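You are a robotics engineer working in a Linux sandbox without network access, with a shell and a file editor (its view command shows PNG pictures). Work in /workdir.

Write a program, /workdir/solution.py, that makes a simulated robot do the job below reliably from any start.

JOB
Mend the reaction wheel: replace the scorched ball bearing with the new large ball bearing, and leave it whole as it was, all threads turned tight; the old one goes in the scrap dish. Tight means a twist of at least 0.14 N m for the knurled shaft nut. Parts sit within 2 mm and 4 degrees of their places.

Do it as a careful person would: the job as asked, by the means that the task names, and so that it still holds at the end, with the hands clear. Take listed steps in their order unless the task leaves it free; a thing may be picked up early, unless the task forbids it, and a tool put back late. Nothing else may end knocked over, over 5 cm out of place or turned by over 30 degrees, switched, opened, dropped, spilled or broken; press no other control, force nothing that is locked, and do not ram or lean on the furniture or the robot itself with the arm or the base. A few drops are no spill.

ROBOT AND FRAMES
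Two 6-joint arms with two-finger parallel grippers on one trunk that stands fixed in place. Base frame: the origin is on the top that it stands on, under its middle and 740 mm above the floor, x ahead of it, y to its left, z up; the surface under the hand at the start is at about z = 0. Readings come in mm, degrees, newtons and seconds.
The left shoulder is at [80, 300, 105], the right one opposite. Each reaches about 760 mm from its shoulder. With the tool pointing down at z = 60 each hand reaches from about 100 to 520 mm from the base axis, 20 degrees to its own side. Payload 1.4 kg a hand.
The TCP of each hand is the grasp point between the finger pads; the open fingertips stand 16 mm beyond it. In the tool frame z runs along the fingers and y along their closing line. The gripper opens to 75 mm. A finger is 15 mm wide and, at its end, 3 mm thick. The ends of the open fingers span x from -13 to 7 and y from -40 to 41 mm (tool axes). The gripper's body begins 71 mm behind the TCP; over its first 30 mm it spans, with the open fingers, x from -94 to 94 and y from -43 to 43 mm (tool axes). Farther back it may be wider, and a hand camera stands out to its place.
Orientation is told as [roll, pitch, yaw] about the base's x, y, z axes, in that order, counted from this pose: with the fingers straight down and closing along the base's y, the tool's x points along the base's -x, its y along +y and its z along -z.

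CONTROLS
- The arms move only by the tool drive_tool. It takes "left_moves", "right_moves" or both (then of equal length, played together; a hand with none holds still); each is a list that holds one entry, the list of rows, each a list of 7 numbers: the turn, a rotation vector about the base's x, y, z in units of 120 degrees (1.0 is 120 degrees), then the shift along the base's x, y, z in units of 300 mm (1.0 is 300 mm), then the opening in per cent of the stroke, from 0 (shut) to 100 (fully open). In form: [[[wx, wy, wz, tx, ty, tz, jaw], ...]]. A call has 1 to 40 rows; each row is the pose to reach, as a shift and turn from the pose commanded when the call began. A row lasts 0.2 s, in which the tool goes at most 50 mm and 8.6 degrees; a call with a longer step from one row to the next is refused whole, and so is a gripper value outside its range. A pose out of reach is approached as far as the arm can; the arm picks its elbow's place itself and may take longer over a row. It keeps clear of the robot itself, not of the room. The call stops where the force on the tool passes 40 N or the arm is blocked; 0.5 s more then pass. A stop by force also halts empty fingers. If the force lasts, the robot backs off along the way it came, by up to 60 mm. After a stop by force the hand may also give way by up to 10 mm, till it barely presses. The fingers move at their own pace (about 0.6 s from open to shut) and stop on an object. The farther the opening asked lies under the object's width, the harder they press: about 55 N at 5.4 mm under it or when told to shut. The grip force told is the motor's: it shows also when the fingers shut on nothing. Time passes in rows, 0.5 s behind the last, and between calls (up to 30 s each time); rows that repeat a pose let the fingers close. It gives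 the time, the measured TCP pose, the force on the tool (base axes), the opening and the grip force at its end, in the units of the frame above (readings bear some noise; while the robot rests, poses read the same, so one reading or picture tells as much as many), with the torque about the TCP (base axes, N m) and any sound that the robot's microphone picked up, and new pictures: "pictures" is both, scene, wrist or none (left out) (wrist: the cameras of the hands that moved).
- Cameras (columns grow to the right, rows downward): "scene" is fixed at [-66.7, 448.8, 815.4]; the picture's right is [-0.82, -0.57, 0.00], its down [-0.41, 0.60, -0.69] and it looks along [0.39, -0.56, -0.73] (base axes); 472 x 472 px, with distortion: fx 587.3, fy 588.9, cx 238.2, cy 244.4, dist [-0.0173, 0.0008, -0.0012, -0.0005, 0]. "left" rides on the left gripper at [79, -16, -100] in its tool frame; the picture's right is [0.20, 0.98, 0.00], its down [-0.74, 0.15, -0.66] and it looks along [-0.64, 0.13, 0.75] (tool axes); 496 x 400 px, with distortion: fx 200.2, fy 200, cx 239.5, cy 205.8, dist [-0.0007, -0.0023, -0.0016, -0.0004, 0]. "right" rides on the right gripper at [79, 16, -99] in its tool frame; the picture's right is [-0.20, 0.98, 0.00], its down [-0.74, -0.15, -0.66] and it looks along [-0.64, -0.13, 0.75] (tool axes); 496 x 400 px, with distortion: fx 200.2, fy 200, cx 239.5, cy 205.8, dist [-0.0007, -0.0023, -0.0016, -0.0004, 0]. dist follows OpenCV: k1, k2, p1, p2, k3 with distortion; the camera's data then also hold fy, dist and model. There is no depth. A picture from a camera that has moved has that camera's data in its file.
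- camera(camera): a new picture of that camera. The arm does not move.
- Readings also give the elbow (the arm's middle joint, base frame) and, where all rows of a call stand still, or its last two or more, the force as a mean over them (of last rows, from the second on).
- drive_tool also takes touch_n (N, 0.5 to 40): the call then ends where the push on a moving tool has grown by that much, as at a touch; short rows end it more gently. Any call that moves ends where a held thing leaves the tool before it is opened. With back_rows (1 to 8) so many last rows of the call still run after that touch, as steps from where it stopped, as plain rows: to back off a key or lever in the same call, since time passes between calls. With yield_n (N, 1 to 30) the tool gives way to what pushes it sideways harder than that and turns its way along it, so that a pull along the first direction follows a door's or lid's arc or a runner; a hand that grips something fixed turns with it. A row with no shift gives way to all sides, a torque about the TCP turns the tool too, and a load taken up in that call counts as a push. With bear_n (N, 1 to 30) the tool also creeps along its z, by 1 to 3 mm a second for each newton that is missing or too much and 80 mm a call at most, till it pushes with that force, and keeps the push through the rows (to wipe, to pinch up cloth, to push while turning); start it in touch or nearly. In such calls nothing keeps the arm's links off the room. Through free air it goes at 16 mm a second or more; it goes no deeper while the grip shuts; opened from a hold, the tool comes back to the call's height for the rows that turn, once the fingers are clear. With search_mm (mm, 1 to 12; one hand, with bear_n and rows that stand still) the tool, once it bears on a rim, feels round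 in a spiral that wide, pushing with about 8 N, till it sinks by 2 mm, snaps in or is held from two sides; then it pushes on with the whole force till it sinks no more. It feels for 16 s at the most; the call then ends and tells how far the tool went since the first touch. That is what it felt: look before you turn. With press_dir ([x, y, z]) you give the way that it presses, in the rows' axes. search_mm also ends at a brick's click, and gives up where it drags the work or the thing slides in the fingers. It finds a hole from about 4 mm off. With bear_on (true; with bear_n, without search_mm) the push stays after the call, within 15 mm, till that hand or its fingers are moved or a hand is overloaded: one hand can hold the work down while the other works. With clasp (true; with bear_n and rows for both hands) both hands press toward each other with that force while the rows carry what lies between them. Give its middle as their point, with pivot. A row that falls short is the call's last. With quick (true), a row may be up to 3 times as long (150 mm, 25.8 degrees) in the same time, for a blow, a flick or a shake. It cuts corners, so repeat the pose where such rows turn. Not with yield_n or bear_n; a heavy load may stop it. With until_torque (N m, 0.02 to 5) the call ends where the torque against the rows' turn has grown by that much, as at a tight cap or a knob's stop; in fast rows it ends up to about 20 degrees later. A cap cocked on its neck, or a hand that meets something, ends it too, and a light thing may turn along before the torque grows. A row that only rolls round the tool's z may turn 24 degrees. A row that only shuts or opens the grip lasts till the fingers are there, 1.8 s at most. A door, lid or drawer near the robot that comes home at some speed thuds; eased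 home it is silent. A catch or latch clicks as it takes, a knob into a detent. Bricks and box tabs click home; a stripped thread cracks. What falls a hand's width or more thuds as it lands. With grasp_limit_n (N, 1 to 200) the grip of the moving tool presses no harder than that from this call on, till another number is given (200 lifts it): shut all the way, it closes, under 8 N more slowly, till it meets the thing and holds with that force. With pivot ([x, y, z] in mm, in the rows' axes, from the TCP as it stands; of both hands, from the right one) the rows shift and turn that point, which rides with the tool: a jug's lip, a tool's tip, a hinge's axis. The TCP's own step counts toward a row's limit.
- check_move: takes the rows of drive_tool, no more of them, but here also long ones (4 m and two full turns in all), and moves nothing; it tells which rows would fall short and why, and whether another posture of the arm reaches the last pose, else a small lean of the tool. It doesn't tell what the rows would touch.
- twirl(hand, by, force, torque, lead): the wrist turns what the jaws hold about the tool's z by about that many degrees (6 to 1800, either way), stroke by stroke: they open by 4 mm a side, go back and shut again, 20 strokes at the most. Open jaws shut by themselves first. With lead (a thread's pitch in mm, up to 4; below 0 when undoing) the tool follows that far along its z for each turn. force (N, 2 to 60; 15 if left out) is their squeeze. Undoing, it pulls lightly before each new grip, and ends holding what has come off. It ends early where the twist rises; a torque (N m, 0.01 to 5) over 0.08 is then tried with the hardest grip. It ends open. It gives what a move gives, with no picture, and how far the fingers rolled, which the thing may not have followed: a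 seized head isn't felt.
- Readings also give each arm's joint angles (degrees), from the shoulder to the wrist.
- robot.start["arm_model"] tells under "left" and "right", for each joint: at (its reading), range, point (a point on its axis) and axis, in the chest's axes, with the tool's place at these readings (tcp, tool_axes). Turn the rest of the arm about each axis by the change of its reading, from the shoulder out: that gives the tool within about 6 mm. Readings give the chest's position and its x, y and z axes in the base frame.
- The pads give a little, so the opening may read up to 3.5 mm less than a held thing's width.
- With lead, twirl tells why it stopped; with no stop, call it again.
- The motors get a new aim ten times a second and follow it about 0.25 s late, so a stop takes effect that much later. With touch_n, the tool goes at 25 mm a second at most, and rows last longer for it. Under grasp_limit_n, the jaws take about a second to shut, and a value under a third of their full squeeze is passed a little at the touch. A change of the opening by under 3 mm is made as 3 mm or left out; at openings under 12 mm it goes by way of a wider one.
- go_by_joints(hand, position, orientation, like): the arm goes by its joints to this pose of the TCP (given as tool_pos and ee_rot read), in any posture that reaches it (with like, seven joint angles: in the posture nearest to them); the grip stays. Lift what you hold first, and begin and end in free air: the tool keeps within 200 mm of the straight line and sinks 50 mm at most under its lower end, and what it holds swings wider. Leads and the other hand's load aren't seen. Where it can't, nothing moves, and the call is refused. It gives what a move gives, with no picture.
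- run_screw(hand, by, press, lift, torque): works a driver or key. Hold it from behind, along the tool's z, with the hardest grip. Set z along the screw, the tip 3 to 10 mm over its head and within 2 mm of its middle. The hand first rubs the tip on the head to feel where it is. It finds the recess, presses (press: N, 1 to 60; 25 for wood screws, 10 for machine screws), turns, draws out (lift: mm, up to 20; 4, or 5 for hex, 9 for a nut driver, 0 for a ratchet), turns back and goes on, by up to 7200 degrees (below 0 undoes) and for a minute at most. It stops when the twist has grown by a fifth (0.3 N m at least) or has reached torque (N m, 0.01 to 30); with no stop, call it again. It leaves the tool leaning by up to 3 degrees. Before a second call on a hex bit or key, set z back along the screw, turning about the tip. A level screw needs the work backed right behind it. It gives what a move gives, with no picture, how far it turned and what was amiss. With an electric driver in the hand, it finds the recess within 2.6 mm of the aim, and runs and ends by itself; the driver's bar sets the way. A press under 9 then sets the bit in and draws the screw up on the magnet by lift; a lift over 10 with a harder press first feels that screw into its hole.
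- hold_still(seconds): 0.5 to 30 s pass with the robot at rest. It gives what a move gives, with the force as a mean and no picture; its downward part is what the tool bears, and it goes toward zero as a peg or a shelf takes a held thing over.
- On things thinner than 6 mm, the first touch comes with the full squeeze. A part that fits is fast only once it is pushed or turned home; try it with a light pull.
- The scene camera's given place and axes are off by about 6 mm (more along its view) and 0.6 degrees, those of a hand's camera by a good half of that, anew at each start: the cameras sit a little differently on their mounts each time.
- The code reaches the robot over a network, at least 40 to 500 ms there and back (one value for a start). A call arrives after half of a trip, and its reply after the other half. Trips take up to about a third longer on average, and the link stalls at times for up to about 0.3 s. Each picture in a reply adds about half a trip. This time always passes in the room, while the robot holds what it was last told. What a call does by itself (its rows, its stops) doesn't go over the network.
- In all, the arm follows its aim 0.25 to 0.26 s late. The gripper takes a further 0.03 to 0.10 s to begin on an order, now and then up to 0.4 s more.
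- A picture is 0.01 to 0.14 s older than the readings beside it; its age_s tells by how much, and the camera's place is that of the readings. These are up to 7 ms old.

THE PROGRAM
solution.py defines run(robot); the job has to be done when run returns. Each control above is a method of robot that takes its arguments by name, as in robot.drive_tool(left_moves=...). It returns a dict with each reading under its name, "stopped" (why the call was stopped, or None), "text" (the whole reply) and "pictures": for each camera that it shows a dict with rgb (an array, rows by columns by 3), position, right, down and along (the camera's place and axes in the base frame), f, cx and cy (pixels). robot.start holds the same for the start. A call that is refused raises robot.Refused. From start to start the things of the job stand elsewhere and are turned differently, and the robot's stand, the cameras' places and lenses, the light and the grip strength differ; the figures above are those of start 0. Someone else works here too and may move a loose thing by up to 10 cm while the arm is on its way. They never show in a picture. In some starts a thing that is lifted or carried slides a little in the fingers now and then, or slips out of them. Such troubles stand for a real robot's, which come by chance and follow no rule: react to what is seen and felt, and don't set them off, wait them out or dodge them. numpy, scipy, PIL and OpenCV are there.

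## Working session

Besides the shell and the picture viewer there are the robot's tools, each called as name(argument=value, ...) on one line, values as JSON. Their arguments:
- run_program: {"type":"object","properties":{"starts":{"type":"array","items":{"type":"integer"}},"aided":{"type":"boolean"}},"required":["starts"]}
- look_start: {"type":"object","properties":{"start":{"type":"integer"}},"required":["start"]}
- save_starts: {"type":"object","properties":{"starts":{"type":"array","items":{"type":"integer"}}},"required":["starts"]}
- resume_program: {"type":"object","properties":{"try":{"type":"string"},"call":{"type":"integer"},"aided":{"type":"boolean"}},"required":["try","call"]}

Start 0 reads:
clock: 0.0
left_tool_pos: [398.1, 294.4, 112.4]
left_ee_rot: [-0.5, 0.7, 0.1]
left_contact_force: [-1.2, 0.6, -0.7]
left_ft_torque: [-0.01, 0.01, -0.01]
left_width: 75.1
left_grip_force: 0.1
left_joint angles: [0.6, 25.4, 0.0, 76.5, 78.9, 89.5, 0.7]
left_elbow: [193.0, 299.0, 344.1]
right_tool_pos: [398.4, -294.6, 119.0]
right_ee_rot: [0.6, 1.5, -0.1]
right_contact_force: [0.8, 0.9, 0.1]
right_ft_torque: [-0.03, 0.0, 0.0]
right_width: 75.1
right_grip_force: 0.0
right_joint angles: [0.6, 26.3, 0.0, 73.7, 81.4, 89.4, 0.7]
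right_elbow: [197.0, -298.9, 342.0]
chest position: [-0.1, 0.0, 104.9]
chest axes: [[1.0, 0.0, 0.0], [0.0, 1.0, 0.0], [0.0, 0.0, 1.0]]
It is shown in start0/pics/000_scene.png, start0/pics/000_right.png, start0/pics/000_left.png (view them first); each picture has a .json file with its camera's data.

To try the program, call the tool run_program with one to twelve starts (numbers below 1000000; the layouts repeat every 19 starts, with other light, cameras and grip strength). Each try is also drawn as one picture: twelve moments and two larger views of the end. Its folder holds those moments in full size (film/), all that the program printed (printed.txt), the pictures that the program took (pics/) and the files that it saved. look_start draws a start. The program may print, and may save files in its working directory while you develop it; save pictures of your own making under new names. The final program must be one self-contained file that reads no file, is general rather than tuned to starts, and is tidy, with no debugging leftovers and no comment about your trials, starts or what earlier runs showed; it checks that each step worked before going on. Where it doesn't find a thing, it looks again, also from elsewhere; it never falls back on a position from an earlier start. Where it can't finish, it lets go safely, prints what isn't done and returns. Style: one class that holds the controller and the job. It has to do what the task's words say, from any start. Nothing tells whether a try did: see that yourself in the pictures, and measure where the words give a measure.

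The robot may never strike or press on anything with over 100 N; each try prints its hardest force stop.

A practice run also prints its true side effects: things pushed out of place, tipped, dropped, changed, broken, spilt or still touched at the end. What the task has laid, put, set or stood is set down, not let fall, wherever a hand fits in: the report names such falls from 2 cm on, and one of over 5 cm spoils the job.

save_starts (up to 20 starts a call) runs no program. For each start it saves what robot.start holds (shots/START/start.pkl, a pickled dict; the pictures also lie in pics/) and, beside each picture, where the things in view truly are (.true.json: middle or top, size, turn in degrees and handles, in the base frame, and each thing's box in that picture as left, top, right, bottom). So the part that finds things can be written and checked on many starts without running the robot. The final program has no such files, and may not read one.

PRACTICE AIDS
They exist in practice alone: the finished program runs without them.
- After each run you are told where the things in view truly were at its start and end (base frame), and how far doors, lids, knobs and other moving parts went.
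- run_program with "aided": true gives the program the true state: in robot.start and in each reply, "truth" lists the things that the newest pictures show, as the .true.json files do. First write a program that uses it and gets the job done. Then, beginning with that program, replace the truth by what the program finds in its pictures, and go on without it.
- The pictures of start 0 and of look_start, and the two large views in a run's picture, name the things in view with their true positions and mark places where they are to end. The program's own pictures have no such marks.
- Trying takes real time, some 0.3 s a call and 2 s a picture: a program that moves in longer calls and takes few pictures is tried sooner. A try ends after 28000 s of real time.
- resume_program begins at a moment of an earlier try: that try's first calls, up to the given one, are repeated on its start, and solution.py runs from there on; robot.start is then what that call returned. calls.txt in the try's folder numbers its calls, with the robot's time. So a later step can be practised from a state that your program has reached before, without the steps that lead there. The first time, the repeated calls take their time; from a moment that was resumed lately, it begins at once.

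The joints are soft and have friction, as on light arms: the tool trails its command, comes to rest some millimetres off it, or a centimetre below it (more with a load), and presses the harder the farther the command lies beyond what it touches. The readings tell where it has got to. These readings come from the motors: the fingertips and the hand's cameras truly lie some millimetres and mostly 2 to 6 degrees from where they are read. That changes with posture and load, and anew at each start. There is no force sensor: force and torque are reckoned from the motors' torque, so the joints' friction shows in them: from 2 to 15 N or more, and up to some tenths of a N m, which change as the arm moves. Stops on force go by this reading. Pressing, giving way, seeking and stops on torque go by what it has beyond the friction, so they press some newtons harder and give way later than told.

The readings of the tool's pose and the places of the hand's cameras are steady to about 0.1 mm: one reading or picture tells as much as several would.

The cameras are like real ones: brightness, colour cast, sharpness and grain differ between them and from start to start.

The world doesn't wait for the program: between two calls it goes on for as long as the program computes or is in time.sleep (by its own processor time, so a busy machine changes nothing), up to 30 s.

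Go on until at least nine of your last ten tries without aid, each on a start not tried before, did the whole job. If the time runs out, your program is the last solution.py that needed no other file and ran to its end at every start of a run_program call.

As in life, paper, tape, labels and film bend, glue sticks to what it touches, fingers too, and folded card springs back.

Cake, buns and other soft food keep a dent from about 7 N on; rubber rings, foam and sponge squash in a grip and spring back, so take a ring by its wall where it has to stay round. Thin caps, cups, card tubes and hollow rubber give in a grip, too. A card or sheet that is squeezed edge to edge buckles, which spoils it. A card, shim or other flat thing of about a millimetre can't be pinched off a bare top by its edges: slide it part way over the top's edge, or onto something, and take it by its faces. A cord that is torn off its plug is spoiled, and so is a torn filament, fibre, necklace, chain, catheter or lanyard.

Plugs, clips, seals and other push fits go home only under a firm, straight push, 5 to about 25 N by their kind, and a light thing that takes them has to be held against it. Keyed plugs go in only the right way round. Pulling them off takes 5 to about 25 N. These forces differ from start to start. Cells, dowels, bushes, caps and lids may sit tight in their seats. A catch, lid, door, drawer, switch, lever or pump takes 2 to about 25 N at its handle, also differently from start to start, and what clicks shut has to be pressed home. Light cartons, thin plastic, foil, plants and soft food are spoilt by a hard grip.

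```bash
cd /workdir; ls -laR . | head -60; cat start0/pics/*.json | head -150; nproc; free -g; python3 -V
```

```text
.:
total 16
drwxr-xr-x  4 agent agent 4096 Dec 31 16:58 .
drwxr-xr-x 22 root  root  4096 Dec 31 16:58 ..
drwxr-xr-x  2 agent agent 4096 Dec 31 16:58 pics
drwxr-xr-x  3 agent agent 4096 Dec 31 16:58 start0

./pics:
total 8
drwxr-xr-x 2 agent agent 4096 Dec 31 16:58 .
drwxr-xr-x 4 agent agent 4096 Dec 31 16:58 ..

./start0:
total 12
drwxr-xr-x 3 agent agent 4096 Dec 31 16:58 .
drwxr-xr-x 4 agent agent 4096 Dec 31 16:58 ..
drwxr-xr-x 2 agent agent 4096 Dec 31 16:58 pics

./start0/pics:
total 824
drwxr-xr-x 2 agent agent   4096 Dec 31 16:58 .
drwxr-xr-x 3 agent agent   4096 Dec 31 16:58 ..
-rw-r--r-- 1 agent agent    277 Jan  1  1970 000_left.json
-rw-r--r-- 1 agent agent 274433 Jan  1  1970 000_left.png
-rw-r--r-- 1 agent agent    278 Jan  1  1970 000_right.json
-rw-r--r-- 1 agent agent 242029 Jan  1  1970 000_right.png
-rw-r--r-- 1 agent agent    276 Jan  1  1970 000_scene.json
-rw-r--r-- 1 agent agent 298490 Jan  1  1970 000_scene.png
{"position": [320.7, 278.5, 212.6], "right": [-0.2051, 0.9787, -0.0058], "down": [0.7467, 0.1603, 0.6456], "along": [0.6328, 0.1281, -0.7637], "f": 200.2, "cx": 239.5, "cy": 205.8, "fy": 200.0, "dist": [-0.0007, -0.0023, -0.0016, -0.0004, 0], "model": "radial", "age_s": 0.035}{"position": [322.5, -278.1, 219.6], "right": [0.2035, 0.9791, 0.0036], "down": [0.7552, -0.1594, 0.6359], "along": [0.6231, -0.1267, -0.7718], "f": 200.2, "cx": 239.5, "cy": 205.8, "fy": 200.0, "dist": [-0.0007, -0.0023, -0.0016, -0.0004, 0], "model": "radial", "age_s": 0.047}{"position": [-66.7, 448.8, 815.4], "right": [-0.8228, -0.5683, 0.0], "down": [-0.4132, 0.5983, -0.6865], "along": [0.3901, -0.5648, -0.7272], "f": 587.3, "cx": 238.2, "cy": 244.4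, "fy": 588.9, "dist": [-0.0173, 0.0008, -0.0012, -0.0005, 0], "model": "radial", "age_s": 0.059}2
               total        used        free      shared  buff/cache   available
Mem:               3           0           3           0           0           3
Swap:              0           0           0
Python 3.13.15
```

View /workdir/start0/pics/000_scene.png

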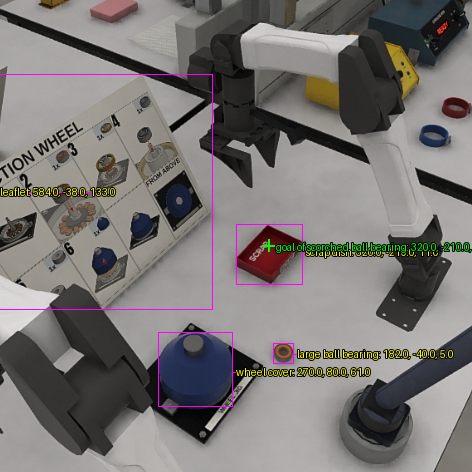

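View /workdir/start0/pics/000_right.png

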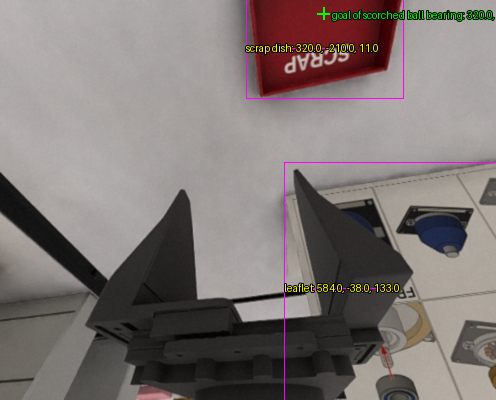

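View /workdir/start0/pics/000_left.png

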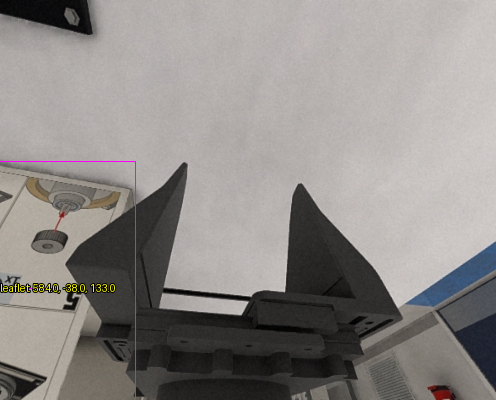

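save_starts(starts=[0,1,2,3,4,5,6,7,8,9,10,11,12,13,14,15,16,17,18])

```text
shots/0: start.pkl, pics/000_scene.true.json, pics/000_right.true.json, pics/000_left.true.json
shots/1: start.pkl, pics/000_scene.true.json, pics/000_right.true.json, pics/000_left.true.json
shots/2: start.pkl, pics/000_scene.true.json, pics/000_right.true.json, pics/000_left.true.json
shots/3: start.pkl, pics/000_scene.true.json, pics/000_right.true.json, pics/000_left.true.json
shots/4: start.pkl, pics/000_scene.true.json, pics/000_right.true.json, pics/000_left.true.json
shots/5: start.pkl, pics/000_scene.true.json, pics/000_right.true.json, pics/000_left.true.json
shots/6: start.pkl, pics/000_scene.true.json, pics/000_right.true.json, pics/000_left.true.json
shots/7: start.pkl, pics/000_scene.true.json, pics/000_right.true.json, pics/000_left.true.json
shots/8: start.pkl, pics/000_scene.true.json, pics/000_right.true.json, pics/000_left.true.json
shots/9: start.pkl, pics/000_scene.true.json, pics/000_right.true.json, pics/000_left.true.json
shots/10: start.pkl, pics/000_scene.true.json, pics/000_right.true.json, pics/000_left.true.json
shots/11: start.pkl, pics/000_scene.true.json, pics/000_right.true.json, pics/000_left.true.json
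shots/12: start.pkl, pics/000_scene.true.json, pics/000_right.true.json, pics/000_left.true.json
shots/13: start.pkl, pics/000_scene.true.json, pics/000_right.true.json, pics/000_left.true.json
shots/14: start.pkl, pics/000_scene.true.json, pics/000_right.true.json, pics/000_left.true.json
shots/15: start.pkl, pics/000_scene.true.json, pics/000_right.true.json, pics/000_left.true.json
shots/16: start.pkl, pics/000_scene.true.json, pics/000_right.true.json, pics/000_left.true.json
shots/17: start.pkl, pics/000_scene.true.json, pics/000_right.true.json, pics/000_left.true.json
shots/18: start.pkl, pics/000_scene.true.json, pics/000_right.true.json, pics/000_left.true.json
```

```bash
cd /workdir; ls; ls -R shots | head -30; cat shots/0/pics/*.true.json
```

```text
pics
shots
start0
shots:
0
1
10
11
12
13
14
15
16
17
18
2
3
4
5
6
7
8
9

shots/0:
pics
start.pkl

shots/0/pics:
000_left.json
000_left.png
000_left.true.json
000_right.json
{"time_s": 0.0, "things": [{"name": "large ball bearing", "centre": [182.0, -40.0, 5.0], "size": [32.0, 32.0, 10.0], "yaw": 69.0, "tilt": 0, "foot_top_z": [0.0, 10.0]}, {"name": "wheel cover", "centre": [270.0, 80.0, 61.0], "size": [113.0, 113.0, 86.0], "yaw": -90.0, "tilt": 0, "foot_top_z": [18.0, 104.0]}, {"name": "scrap dish inside", "top": [320.0, -210.0, 4.0], "size": [100.0, 70.0], "yaw": -90.0}, {"name": "scrap dish", "centre": [320.0, -210.0, 11.0], "size": [110.0, 80.0, 22.0], "yaw": -90.0, "tilt": 0, "foot_top_z": [0.0, 22.0]}, {"name": "leaflet", "centre": [584.0, -38.0, 133.0], "size": [420.0, 193.0, 265.0], "yaw": -91.0, "tilt": 0, "foot_top_z": [0.0, 265.0], "box": [-23, 161, 135, 413]}]}{"time_s": 0.0, "things": [{"name": "large ball bearing", "centre": [182.0, -40.0, 5.0], "size": [32.0, 32.0, 10.0], "yaw": 69.0, "tilt": 0, "foot_top_z":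 [0.0, 10.0]}, {"name": "wheel cover", "centre": [270.0, 80.0, 61.0], "size": [113.0, 113.0, 86.0], "yaw": -90.0, "tilt": 0, "foot_top_z": [18.0, 104.0]}, {"name": "scrap dish inside", "top": [320.0, -210.0, 4.0], "size": [100.0, 70.0], "yaw": -90.0}, {"name": "scrap dish", "centre": [320.0, -210.0, 11.0], "size": [110.0, 80.0, 22.0], "yaw": -90.0, "tilt": 0, "foot_top_z": [0.0, 22.0], "box": [246, -4, 403, 98]}, {"name": "leaflet", "centre": [584.0, -38.0, 133.0], "size": [420.0, 193.0, 265.0], "yaw": -91.0, "tilt": 0, "foot_top_z": [0.0, 265.0], "box": [284, 162, 501, 413]}]}{"time_s": 0.0, "things": [{"name": "large ball bearing", "centre": [182.0, -40.0, 5.0], "size": [32.0, 32.0, 10.0], "yaw": 69.0, "tilt": 0, "foot_top_z": [0.0, 10.0], "box": [273, 343, 293, 363]}, {"name": "wheel cover", "centre": [270.0, 80.0, 61.0], "size": [113.0, 113.0, 86.0], "yaw": -90.0, "tilt": 0, "foot_top_z": [18.0, 104.0], "box": [158, 332, 232, 406]}, {"name": "scrap dish inside", "top": [320.0, -210.0, 4.0], "size": [100.0, 70.0], "yaw": -90.0}, {"name": "scrap dish", "centre": [320.0, -210.0, 11.0], "size": [110.0, 80.0, 22.0], "yaw": -90.0, "tilt": 0, "foot_top_z": [0.0, 22.0], "box": [236, 224, 302, 284]}, {"name": "leaflet", "centre": [584.0, -38.0, 133.0], "size": [420.0, 193.0, 265.0], "yaw": -91.0, "tilt": 0, "foot_top_z": [0.0, 265.0], "box": [-7, 74, 212, 309]}]}
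```

```bash
cd /workdir; cat > /tmp/a.py <<'E'
import json,pickle,numpy as np
from PIL import Image
for s in range(19):
    t=json.load(open(f'shots/{s}/pics/000_scene.true.json'))
    print(s,[(x['name'][:12],x.get('centre',x.get('top')),x['yaw']) for x in t['things'] if 'inside' not in x['name']])
d=pickle.load(open('shots/0/start.pkl','rb'))
for k,v in d.items():
    if k=='pictures':
        for c,p in v.items(): print(c,{a:(b if a!='rgb' else b.shape) for a,b in p.items()})
    else: print(k,v)
W=Image.new('RGB',(472*4,472*3))
for s in range(12):
    W.paste(Image.fromarray(pickle.load(open(f'shots/{s}/start.pkl','rb'))['pictures']['scene']['rgb']),(472*(s%4),472*(s//4)))
W.save('/tmp/m1.png')
W=Image.new('RGB',(472*4,472*2))
for s in range(12,19):
    W.paste(Image.fromarray(pickle.load(open(f'shots/{s}/start.pkl','rb'))['pictures']['scene']['rgb']),(472*(s%4),472*((s-12)//4)))
W.save('/tmp/m2.png')
E
python3 /tmp/a.py
```

```text
0 [('large ball b', [182.0, -40.0, 5.0], 69.0), ('wheel cover', [270.0, 80.0, 61.0], -90.0), ('scrap dish', [320.0, -210.0, 11.0], -90.0), ('leaflet', [584.0, -38.0, 133.0], -91.0)]
1 [('large ball b', [108.0, -43.0, 5.0], 98.0), ('wheel cover', [170.0, 80.0, 61.0], -90.0), ('scrap dish', [220.0, -210.0, 11.0], -90.0), ('leaflet', [474.0, -15.0, 133.0], -78.0)]
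2 [('large ball b', [137.0, -141.0, 5.0], -111.0), ('wheel cover', [220.0, 30.0, 61.0], -90.0), ('scrap dish', [270.0, -260.0, 11.0], -90.0), ('leaflet', [510.0, -56.0, 133.0], -74.0)]
3 [('large ball b', [280.0, -59.0, 5.0], 163.0), ('wheel cover', [270.0, 80.0, 61.0], -90.0), ('scrap dish', [320.0, -210.0, 11.0], -90.0), ('leaflet', [489.0, -29.0, 133.0], -88.0)]Traceback (most recent call last):
  File "/tmp/a.py", line 5, in <module>
    print(s,[(x['name'][:12],x.get('centre',x.get('top')),x['yaw']) for x in t['things'] if 'inside' not in x['name']])
                                                          ~^^^^^^^
KeyError: 'yaw'
```

View /tmp/m1.png

```text
The path /tmp/m1.png does not exist. Please provide a valid path.
```

```bash
cd /workdir; sed -i "s/x\['yaw'\]/x.get('yaw')/" /tmp/a.py; python3 /tmp/a.py; cat shots/4/pics/000_scene.true.json
```

```text
0 [('large ball b', [182.0, -40.0, 5.0], 69.0), ('wheel cover', [270.0, 80.0, 61.0], -90.0), ('scrap dish', [320.0, -210.0, 11.0], -90.0), ('leaflet', [584.0, -38.0, 133.0], -91.0)]
1 [('large ball b', [108.0, -43.0, 5.0], 98.0), ('wheel cover', [170.0, 80.0, 61.0], -90.0), ('scrap dish', [220.0, -210.0, 11.0], -90.0), ('leaflet', [474.0, -15.0, 133.0], -78.0)]
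2 [('large ball b', [137.0, -141.0, 5.0], -111.0), ('wheel cover', [220.0, 30.0, 61.0], -90.0), ('scrap dish', [270.0, -260.0, 11.0], -90.0), ('leaflet', [510.0, -56.0, 133.0], -74.0)]
3 [('large ball b', [280.0, -59.0, 5.0], 163.0), ('wheel cover', [270.0, 80.0, 61.0], -90.0), ('scrap dish', [320.0, -210.0, 11.0], -90.0), ('leaflet', [489.0, -29.0, 133.0], -88.0)]
4 [('large ball b', [53.0, 124.0, 5.0], -17.0), ('wheel cover', [270.0, 180.0, 61.0], -90.0), ('leaflet', [539.0, 178.0, 133.0], -94.0), ('scrap dish', [320.0, -110.0, 11.0], -90.0), ('metal wrist ', [197.0, -620.0, 30.0], -90.0), ('wrist band t', [347.0, -735.0, 83.0], None)]
5 [('large ball b', [99.0, -89.0, 5.0], 141.0), ('wheel cover', [270.0, 80.0, 61.0], -90.0), ('scrap dish', [320.0, -210.0, 11.0], -90.0), ('leaflet', [539.0, 74.0, 133.0], -80.0)]
6 [('large ball b', [121.0, -24.0, 5.0], 176.0), ('wheel cover', [270.0, 80.0, 61.0], -90.0), ('scrap dish', [320.0, -210.0, 11.0], -90.0), ('leaflet', [506.0, -50.0, 133.0], -92.0)]
7 [('large ball b', [165.0, -135.0, 5.0], 97.0), ('wheel cover', [220.0, 80.0, 61.0], -90.0), ('scrap dish', [270.0, -210.0, 11.0], -90.0), ('leaflet', [470.0, -38.0, 133.0], -79.0)]
8 [('large ball b', [361.0, -66.0, 5.0], 98.0), ('wheel cover', [270.0, 80.0, 61.0], -90.0), ('scrap dish', [320.0, -210.0, 11.0], -90.0), ('leaflet', [539.0, 156.0, 133.0], -91.0)]
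9 [('large ball b', [212.0, -89.0, 5.0], -63.0), ('wheel cover', [170.0, 80.0, 61.0], -90.0), ('scrap dish', [220.0, -210.0, 11.0], -90.0), ('leaflet', [395.0, -40.0, 133.0], -84.0)]
10 [('large ball b', [194.0, -114.0, 5.0], 148.0), ('wheel cover', [270.0, 30.0, 61.0], -90.0), ('scrap dish', [292.0, -178.0, 11.0], -87.0), ('leaflet', [556.0, 86.0, 133.0], -85.0)]
11 [('large ball b', [73.0, 106.0, 5.0], 106.0), ('wheel cover', [270.0, 180.0, 61.0], -90.0), ('leaflet', [555.0, 79.0, 133.0], -95.0), ('scrap dish', [247.0, -61.0, 11.0], -8.0)]
12 [('large ball b', [78.0, -52.0, 5.0], -161.0), ('wheel cover', [220.0, 130.0, 61.0], -90.0), ('scrap dish', [270.0, -160.0, 11.0], -90.0), ('leaflet', [489.0, 147.0, 133.0], -82.0)]
13 [('large ball b', [89.0, -87.0, 5.0], -97.0), ('wheel cover', [270.0, 80.0, 61.0], -90.0), ('scrap dish', [320.0, -210.0, 11.0], -90.0), ('leaflet', [476.0, 170.0, 133.0], -92.0)]
14 [('large ball b', [86.0, 70.0, 5.0], 171.0), ('wheel cover', [220.0, 130.0, 61.0], -90.0), ('leaflet', [438.0, 131.0, 133.0], -93.0), ('scrap dish', [257.0, -41.0, 11.0], -104.0)]
15 [('large ball b', [326.0, -56.0, 5.0], -127.0), ('wheel cover', [270.0, 80.0, 61.0], -90.0), ('leaflet', [562.0, 165.0, 133.0], -87.0), ('scrap dish', [173.0, -166.0, 11.0], 121.0)]
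16 [('large ball b', [128.0, 80.0, 5.0], 132.0), ('wheel cover', [270.0, 80.0, 61.0], -90.0), ('scrap dish', [291.0, -94.0, 11.0], 104.0), ('leaflet', [519.0, -31.0, 133.0], -99.0)]
17 [('large ball b', [129.0, 48.0, 5.0], 164.0), ('wheel cover', [270.0, 80.0, 61.0], -90.0), ('scrap dish', [298.0, -102.0, 11.0], 81.0), ('leaflet', [550.0, 29.0, 133.0], -103.0)]
18 [('large ball b', [126.0, 196.0, 5.0], -130.0), ('wheel cover', [270.0, 180.0, 61.0], -90.0), ('leaflet', [512.0, 130.0, 133.0], -78.0), ('scrap dish', [276.0, -7.0, 11.0], 2.0)]
stopped None
text clock: 0.0
left_tool_pos: [398.1, 294.4, 112.4]
left_ee_rot: [-0.5, 0.7, 0.1]
left_contact_force: [-1.2, 0.6, -0.7]
left_ft_torque: [-0.01, 0.01, -0.01]
left_width: 75.1
left_grip_force: 0.1
left_joint angles: [0.6, 25.4, 0.0, 76.5, 78.9, 89.5, 0.7]
left_elbow: [193.0, 299.0, 344.1]
right_tool_pos: [398.4, -294.6, 119.0]
right_ee_rot: [0.6, 1.5, -0.1]
right_contact_force: [0.8, 0.9, 0.1]
right_ft_torque: [-0.03, 0.0, 0.0]
right_width: 75.1
right_grip_force: 0.0
right_joint angles: [0.6, 26.3, 0.0, 73.7, 81.4, 89.4, 0.7]
right_elbow: [197.0, -298.9, 342.0]
chest position: [-0.1, 0.0, 104.9]
chest axes: [[1.0, 0.0, 0.0], [0.0, 1.0, 0.0], [0.0, 0.0, 1.0]]
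clock 0.0
left_tool_pos [398.1, 294.4, 112.4]
left_ee_rot [-0.5, 0.7, 0.1]
left_contact_force [-1.2, 0.6, -0.7]
left_ft_torque [-0.01, 0.01, -0.01]
left_width 75.1
left_grip_force 0.1
left_joint angles [0.6, 25.4, 0.0, 76.5, 78.9, 89.5, 0.7]
left_elbow [193.0, 299.0, 344.1]
right_tool_pos [398.4, -294.6, 119.0]
right_ee_rot [0.6, 1.5, -0.1]
right_contact_force [0.8, 0.9, 0.1]
right_ft_torque [-0.03, 0.0, 0.0]
right_width 75.1
right_grip_force 0.0
right_joint angles [0.6, 26.3, 0.0, 73.7, 81.4, 89.4, 0.7]
right_elbow [197.0, -298.9, 342.0]
chest position [-0.1, 0.0, 104.9]
chest axes [[1.0, 0.0, 0.0], [0.0, 1.0, 0.0], [0.0, 0.0, 1.0]]
scene {'position': array([-66.7, 448.8, 815.4]), 'right': array([-0.8228, -0.5683,  0.    ]), 'down': array([-0.4132,  0.5983, -0.6865]), 'along': array([ 0.3901, -0.5648, -0.7272]), 'f': 587.3, 'cx': 238.2, 'cy': 244.4, 'fy': 588.9, 'dist': array([-0.0173,  0.0008, -0.0012, -0.0005,  0.    ]), 'model': 'radial', 'age_s': 0.059, 'rgb': (472, 472, 3)}
right {'position': array([ 322.5, -278.1,  219.6]), 'right': array([0.2035, 0.9791, 0.0036]), 'down': array([ 0.7552, -0.1594,  0.6359]), 'along': array([ 0.6231, -0.1267, -0.7718]), 'f': 200.2, 'cx': 239.5, 'cy': 205.8, 'fy': 200.0, 'dist': array([-0.0007, -0.0023, -0.0016, -0.0004,  0.    ]), 'model': 'radial', 'age_s': 0.047, 'rgb': (400, 496, 3)}
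left {'position': array([320.7, 278.5, 212.6]), 'right': array([-0.2051,  0.9787, -0.0058]), 'down': array([0.7467, 0.1603, 0.6456]), 'along': array([ 0.6328,  0.1281, -0.7637]), 'f': 200.2, 'cx': 239.5, 'cy': 205.8, 'fy': 200.0, 'dist': array([-0.0007, -0.0023, -0.0016, -0.0004,  0.    ]), 'model': 'radial', 'age_s': 0.035, 'rgb': (400, 496, 3)}
arm_model {'left': {'at': [0.62, 25.35, 0.01, 76.48, 78.91, 89.53, 0.69], 'range': [[-148.0, 173.0], [-88.0, 118.0], [0.0, 0.0], [2.0, 175.0], [-88.0, 88.0], [2.0, 178.0], [-118.0, 118.0]], 'point': [[60.0, 300.0, -40.9], [80.0, 299.8, 0.0], [80.0, 299.8, 0.0], [193.0, 298.5, 238.6], [445.1, 295.8, 247.1], [483.7, 295.4, 172.6], [443.7, 295.6, 137.8]], 'axis': [[0.0, 0.0, -1.0], [0.0108, 0.9999, 0.0], [0.0, 0.0, 0.0], [0.0108, 0.9999, 0.0], [0.0108, 0.9999, 0.0], [0.9999, -0.0108, -0.0129], [0.013, 0.008, 0.9999]], 'slides': [False, False, False, False, False, False, False], 'tcp': [398.0, 294.5, 7.4], 'tool_axes': [[-0.9999, -0.0012, 0.013], [-0.0013, 1.0, -0.008], [-0.013, -0.008, -0.9999]]}, 'right': {'at': [0.56, 26.31, 0.0, 73.73, 81.42, 89.41, 0.65], 'range': [[-148.0, 173.0], [-88.0, 118.0], [0.0, 0.0], [2.0, 175.0], [-88.0, 88.0], [2.0, 178.0], [-118.0, 118.0]], 'point': [[60.0, -300.0, -40.9], [80.0, -299.8, 0.0], [80.0, -299.8, 0.0], [197.0, -298.6, 236.7], [448.7, -296.2, 253.1], [486.3, -295.9, 178.1], [445.9, -295.9, 143.8]], 'axis': [[0.0, 0.0, 1.0], [-0.0097, 1.0, 0.0], [0.0, 0.0, 0.0], [-0.0097, 1.0, 0.0], [-0.0097, 1.0, 0.0], [-0.9996, -0.0097, 0.0255], [-0.0256, 0.0101, -0.9996]], 'slides': [False, False, False, False, False, False, False], 'tcp': [398.6, -294.5, 14.0], 'tool_axes': [[-0.9997, 0.0017, 0.0256], [0.002, 0.9999, 0.01], [-0.0256, 0.0101, -0.9996]]}}
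{"time_s": 0.0, "things": [{"name": "large ball bearing", "centre": [53.0, 124.0, 5.0], "size": [32.0, 32.0, 10.0], "yaw": -17.0, "tilt": 0, "foot_top_z": [0.0, 10.0], "box": [281, 350, 299, 367]}, {"name": "wheel cover", "centre": [270.0, 180.0, 61.0], "size": [113.0, 113.0, 86.0], "yaw": -90.0, "tilt": 0, "foot_top_z": [18.0, 104.0], "box": [184, 264, 224, 320]}, {"name": "scrap dish inside", "top": [320.0, -110.0, 4.0], "size": [100.0, 70.0], "yaw": -90.0}, {"name": "leaflet", "centre": [539.0, 178.0, 133.0], "size": [420.0, 193.0, 265.0], "yaw": -94.0, "tilt": 0, "foot_top_z": [0.0, 265.0], "box": [-7, 91, 228, 299]}, {"name": "scrap dish", "centre": [320.0, -110.0, 11.0], "size": [110.0, 80.0, 22.0], "yaw": -90.0, "tilt": 0, "foot_top_z": [0.0, 22.0], "box": [257, 203, 315, 248]}, {"name": "metal wrist band", "centre": [197.0, -620.0, 30.0], "size": [62.0, 68.0, 20.0], "yaw": -90.0, "tilt": 0, "foot_top_z": [20.0, 40.0], "box": [450, 148, 479, 169]}, {"name": "wrist band tester test button", "centre": [347.0, -735.0, 83.0], "handles": [[344.0, -735.0, 87.0]], "moves": "slides", "axis": [0.71, 0.0, -0.71], "now": -0.0, "shut_open": [0.0, 5.0], "box": [444, 99, 452, 106]}]}
```

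View /tmp/m1.png

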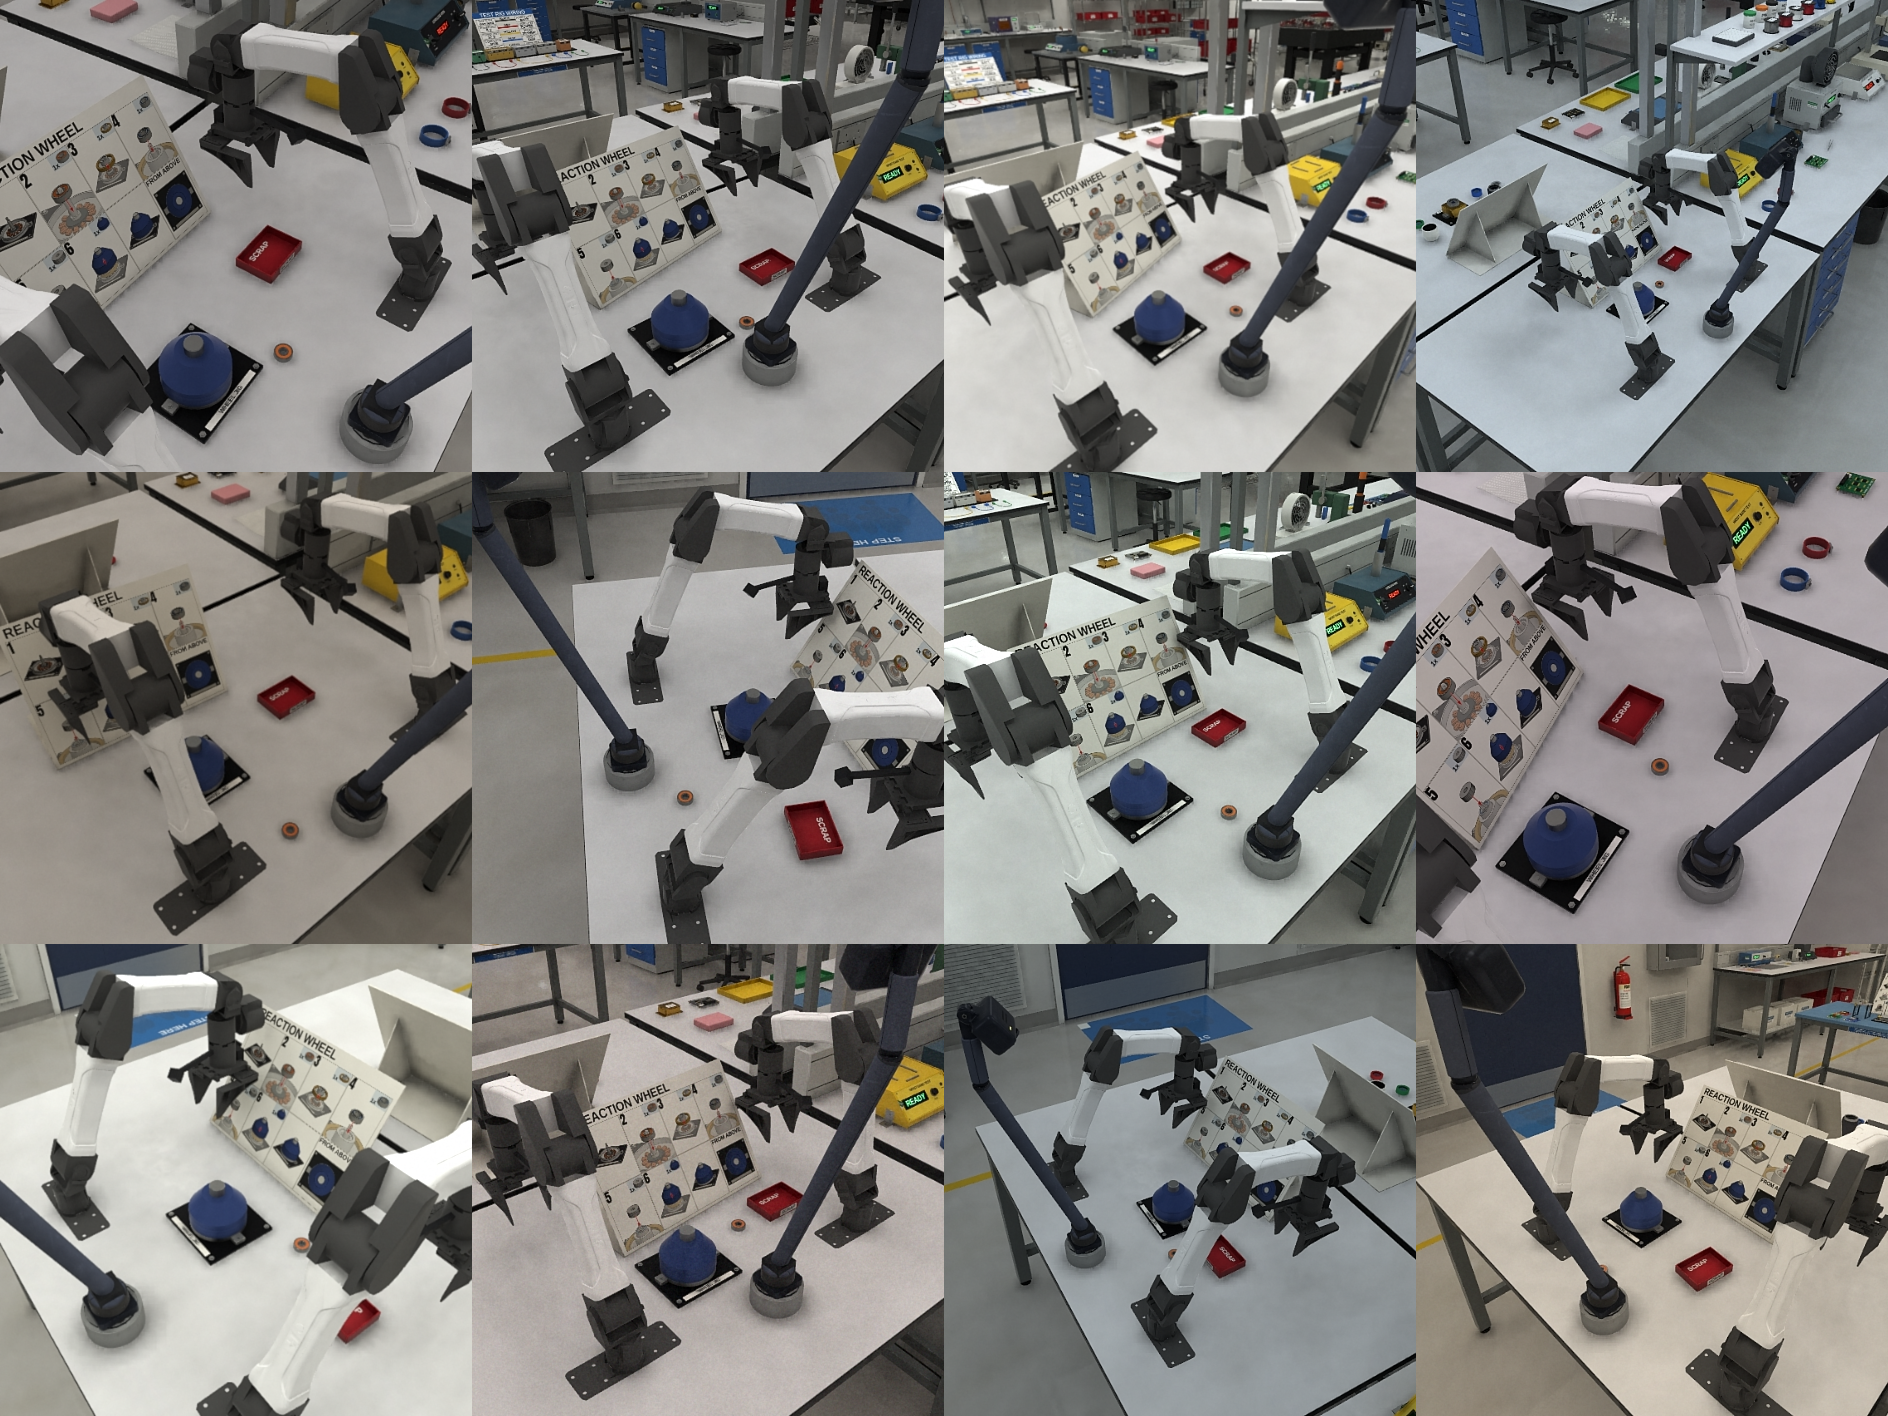

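View /tmp/m2.png

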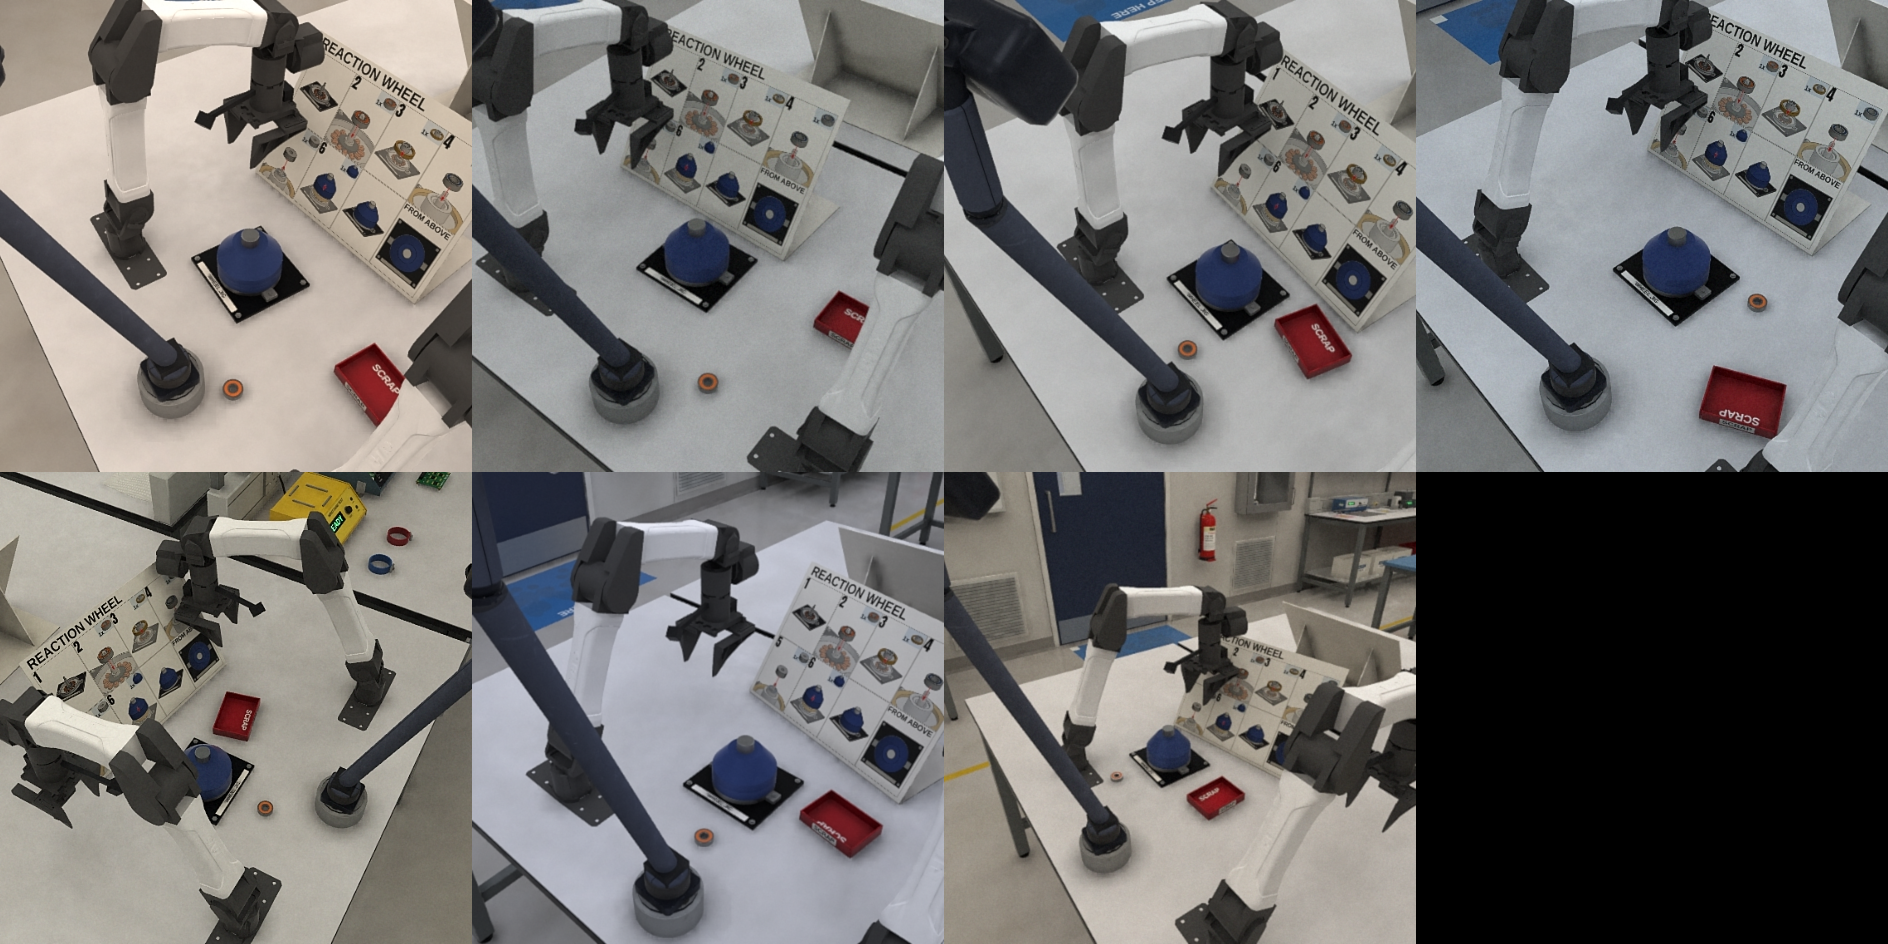

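```bash
cd /workdir; python3 -c "
import pickle,numpy as np,cv2
from PIL import Image
im=pickle.load(open('shots/0/start.pkl','rb'))['pictures']['scene']['rgb']
a=Image.fromarray(im[70:310,0:220]).resize((880,960),Image.LANCZOS)
b=Image.fromarray(im[300:450,140:310]).resize((1020,900),Image.LANCZOS)
W=Image.new('RGB',(1900,960));W.paste(a,(0,0));W.paste(b,(880,0));W.save('/tmp/a.png')
"
```

```text
(no output)
```

View /tmp/a.png

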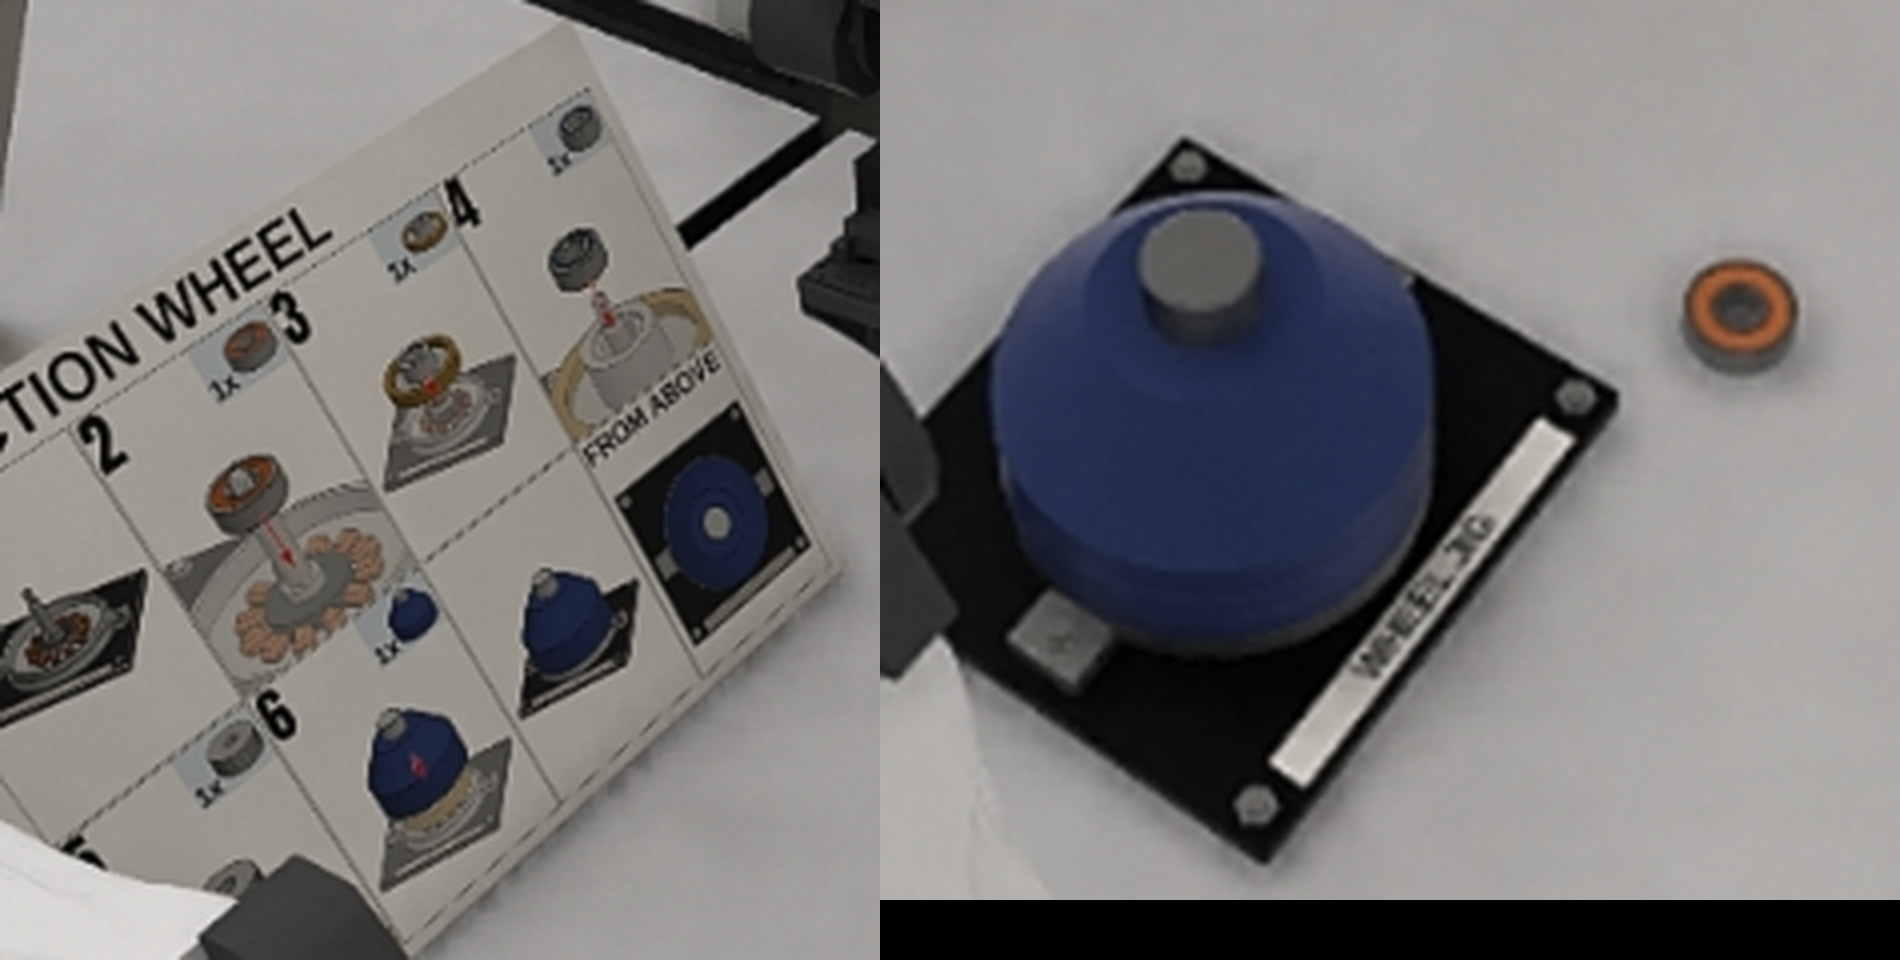

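```bash
mkdir -p /workdir/dev; cd /workdir; cat > dev/base.py <<'E'
import numpy as np, pickle
from scipy.spatial.transform import Rotation as Rot
R0=np.diag([-1.,1.,-1.])
def rot(rpy): return Rot.from_euler('xyz',rpy,degrees=True).as_matrix()@R0
class B:
    def __init__(s,robot):
        s.r=robot; s.last=robot.start; s.n=0; s.log=[]
        s.cmd={h:[np.array(s.last[h+'_tool_pos'],float),rot(s.last[h+'_ee_rot'])] for h in('left','right')}
        s.jaw={h:100. for h in('left','right')}
    def pose(s,h): return np.array(s.last[h+'_tool_pos'],float),rot(s.last[h+'_ee_rot'])
    def rec(s,o,tag=''):
        s.last=o; s.log.append((tag,o))
        return o
    def save(s): pickle.dump(s.log,open('log.pkl','wb'))
    def move(s,h,p=None,R=None,jaw=None,step=25.,astep=6.,hold=0,tag='',**kw):
        p0,Ra=s.cmd[h]
        p=p0 if p is None else np.array(p,float); R=Ra if R is None else R
        if jaw is not None: s.jaw[h]=jaw
        w=Rot.from_matrix(R@Ra.T).as_rotvec(degrees=True); d=p-p0
        n=int(max(1,np.ceil(np.linalg.norm(d)/step),np.ceil(np.linalg.norm(w)/astep)))
        rows=[[*(w*k/n/120),*(d*k/n/300),s.jaw[h]] for k in range(1,n+1)]
        rows+=[rows[-1]]*hold
        o=s.r.drive_tool(**{h+'_moves':[[list(map(float,r)) for r in rows]]},**kw)
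        s.cmd[h]=[p,R]
        s.rec(o,tag)
        print(tag,h,'cmd',p.round(1),'got',o[h+'_tool_pos'],o[h+'_ee_rot'],'F',o[h+'_contact_force'],'w',o[h+'_width'],'stop',o['stopped'])
        return o
E
cat > solution.py <<'E'
import sys; sys.path.insert(0,'/workdir/dev')
from base import *
def run(robot):
    b=B(robot)
    print(robot.start.get('truth'))
    o=b.move('left',[330,250,260],rot([0,0,0]))
    print(o['text']); print(list(o.keys()))
    o=b.move('left',[400,90,270],rot([0,-15,0]),pictures='both',hold=2)
    print(o['text']); print(o.get('truth'))
    o=b.move('left',[430,60,200],rot([0,-15,0]),pictures='wrist',hold=2)
    o=b.move('left',[430,60,150],rot([0,-15,0]),pictures='wrist',hold=2)
    o=b.move('left',[270,80,200],rot([0,0,0]),pictures='wrist',hold=2)
    o=b.move('left',[270,80,140],rot([0,0,0]),pictures='both',hold=2)
    o=b.move('left',[270,80,140],rot([0,0,-50]),pictures='both',hold=2)
    print(o.get('truth'))
    b.save()
E
```

```text
(no output)
```

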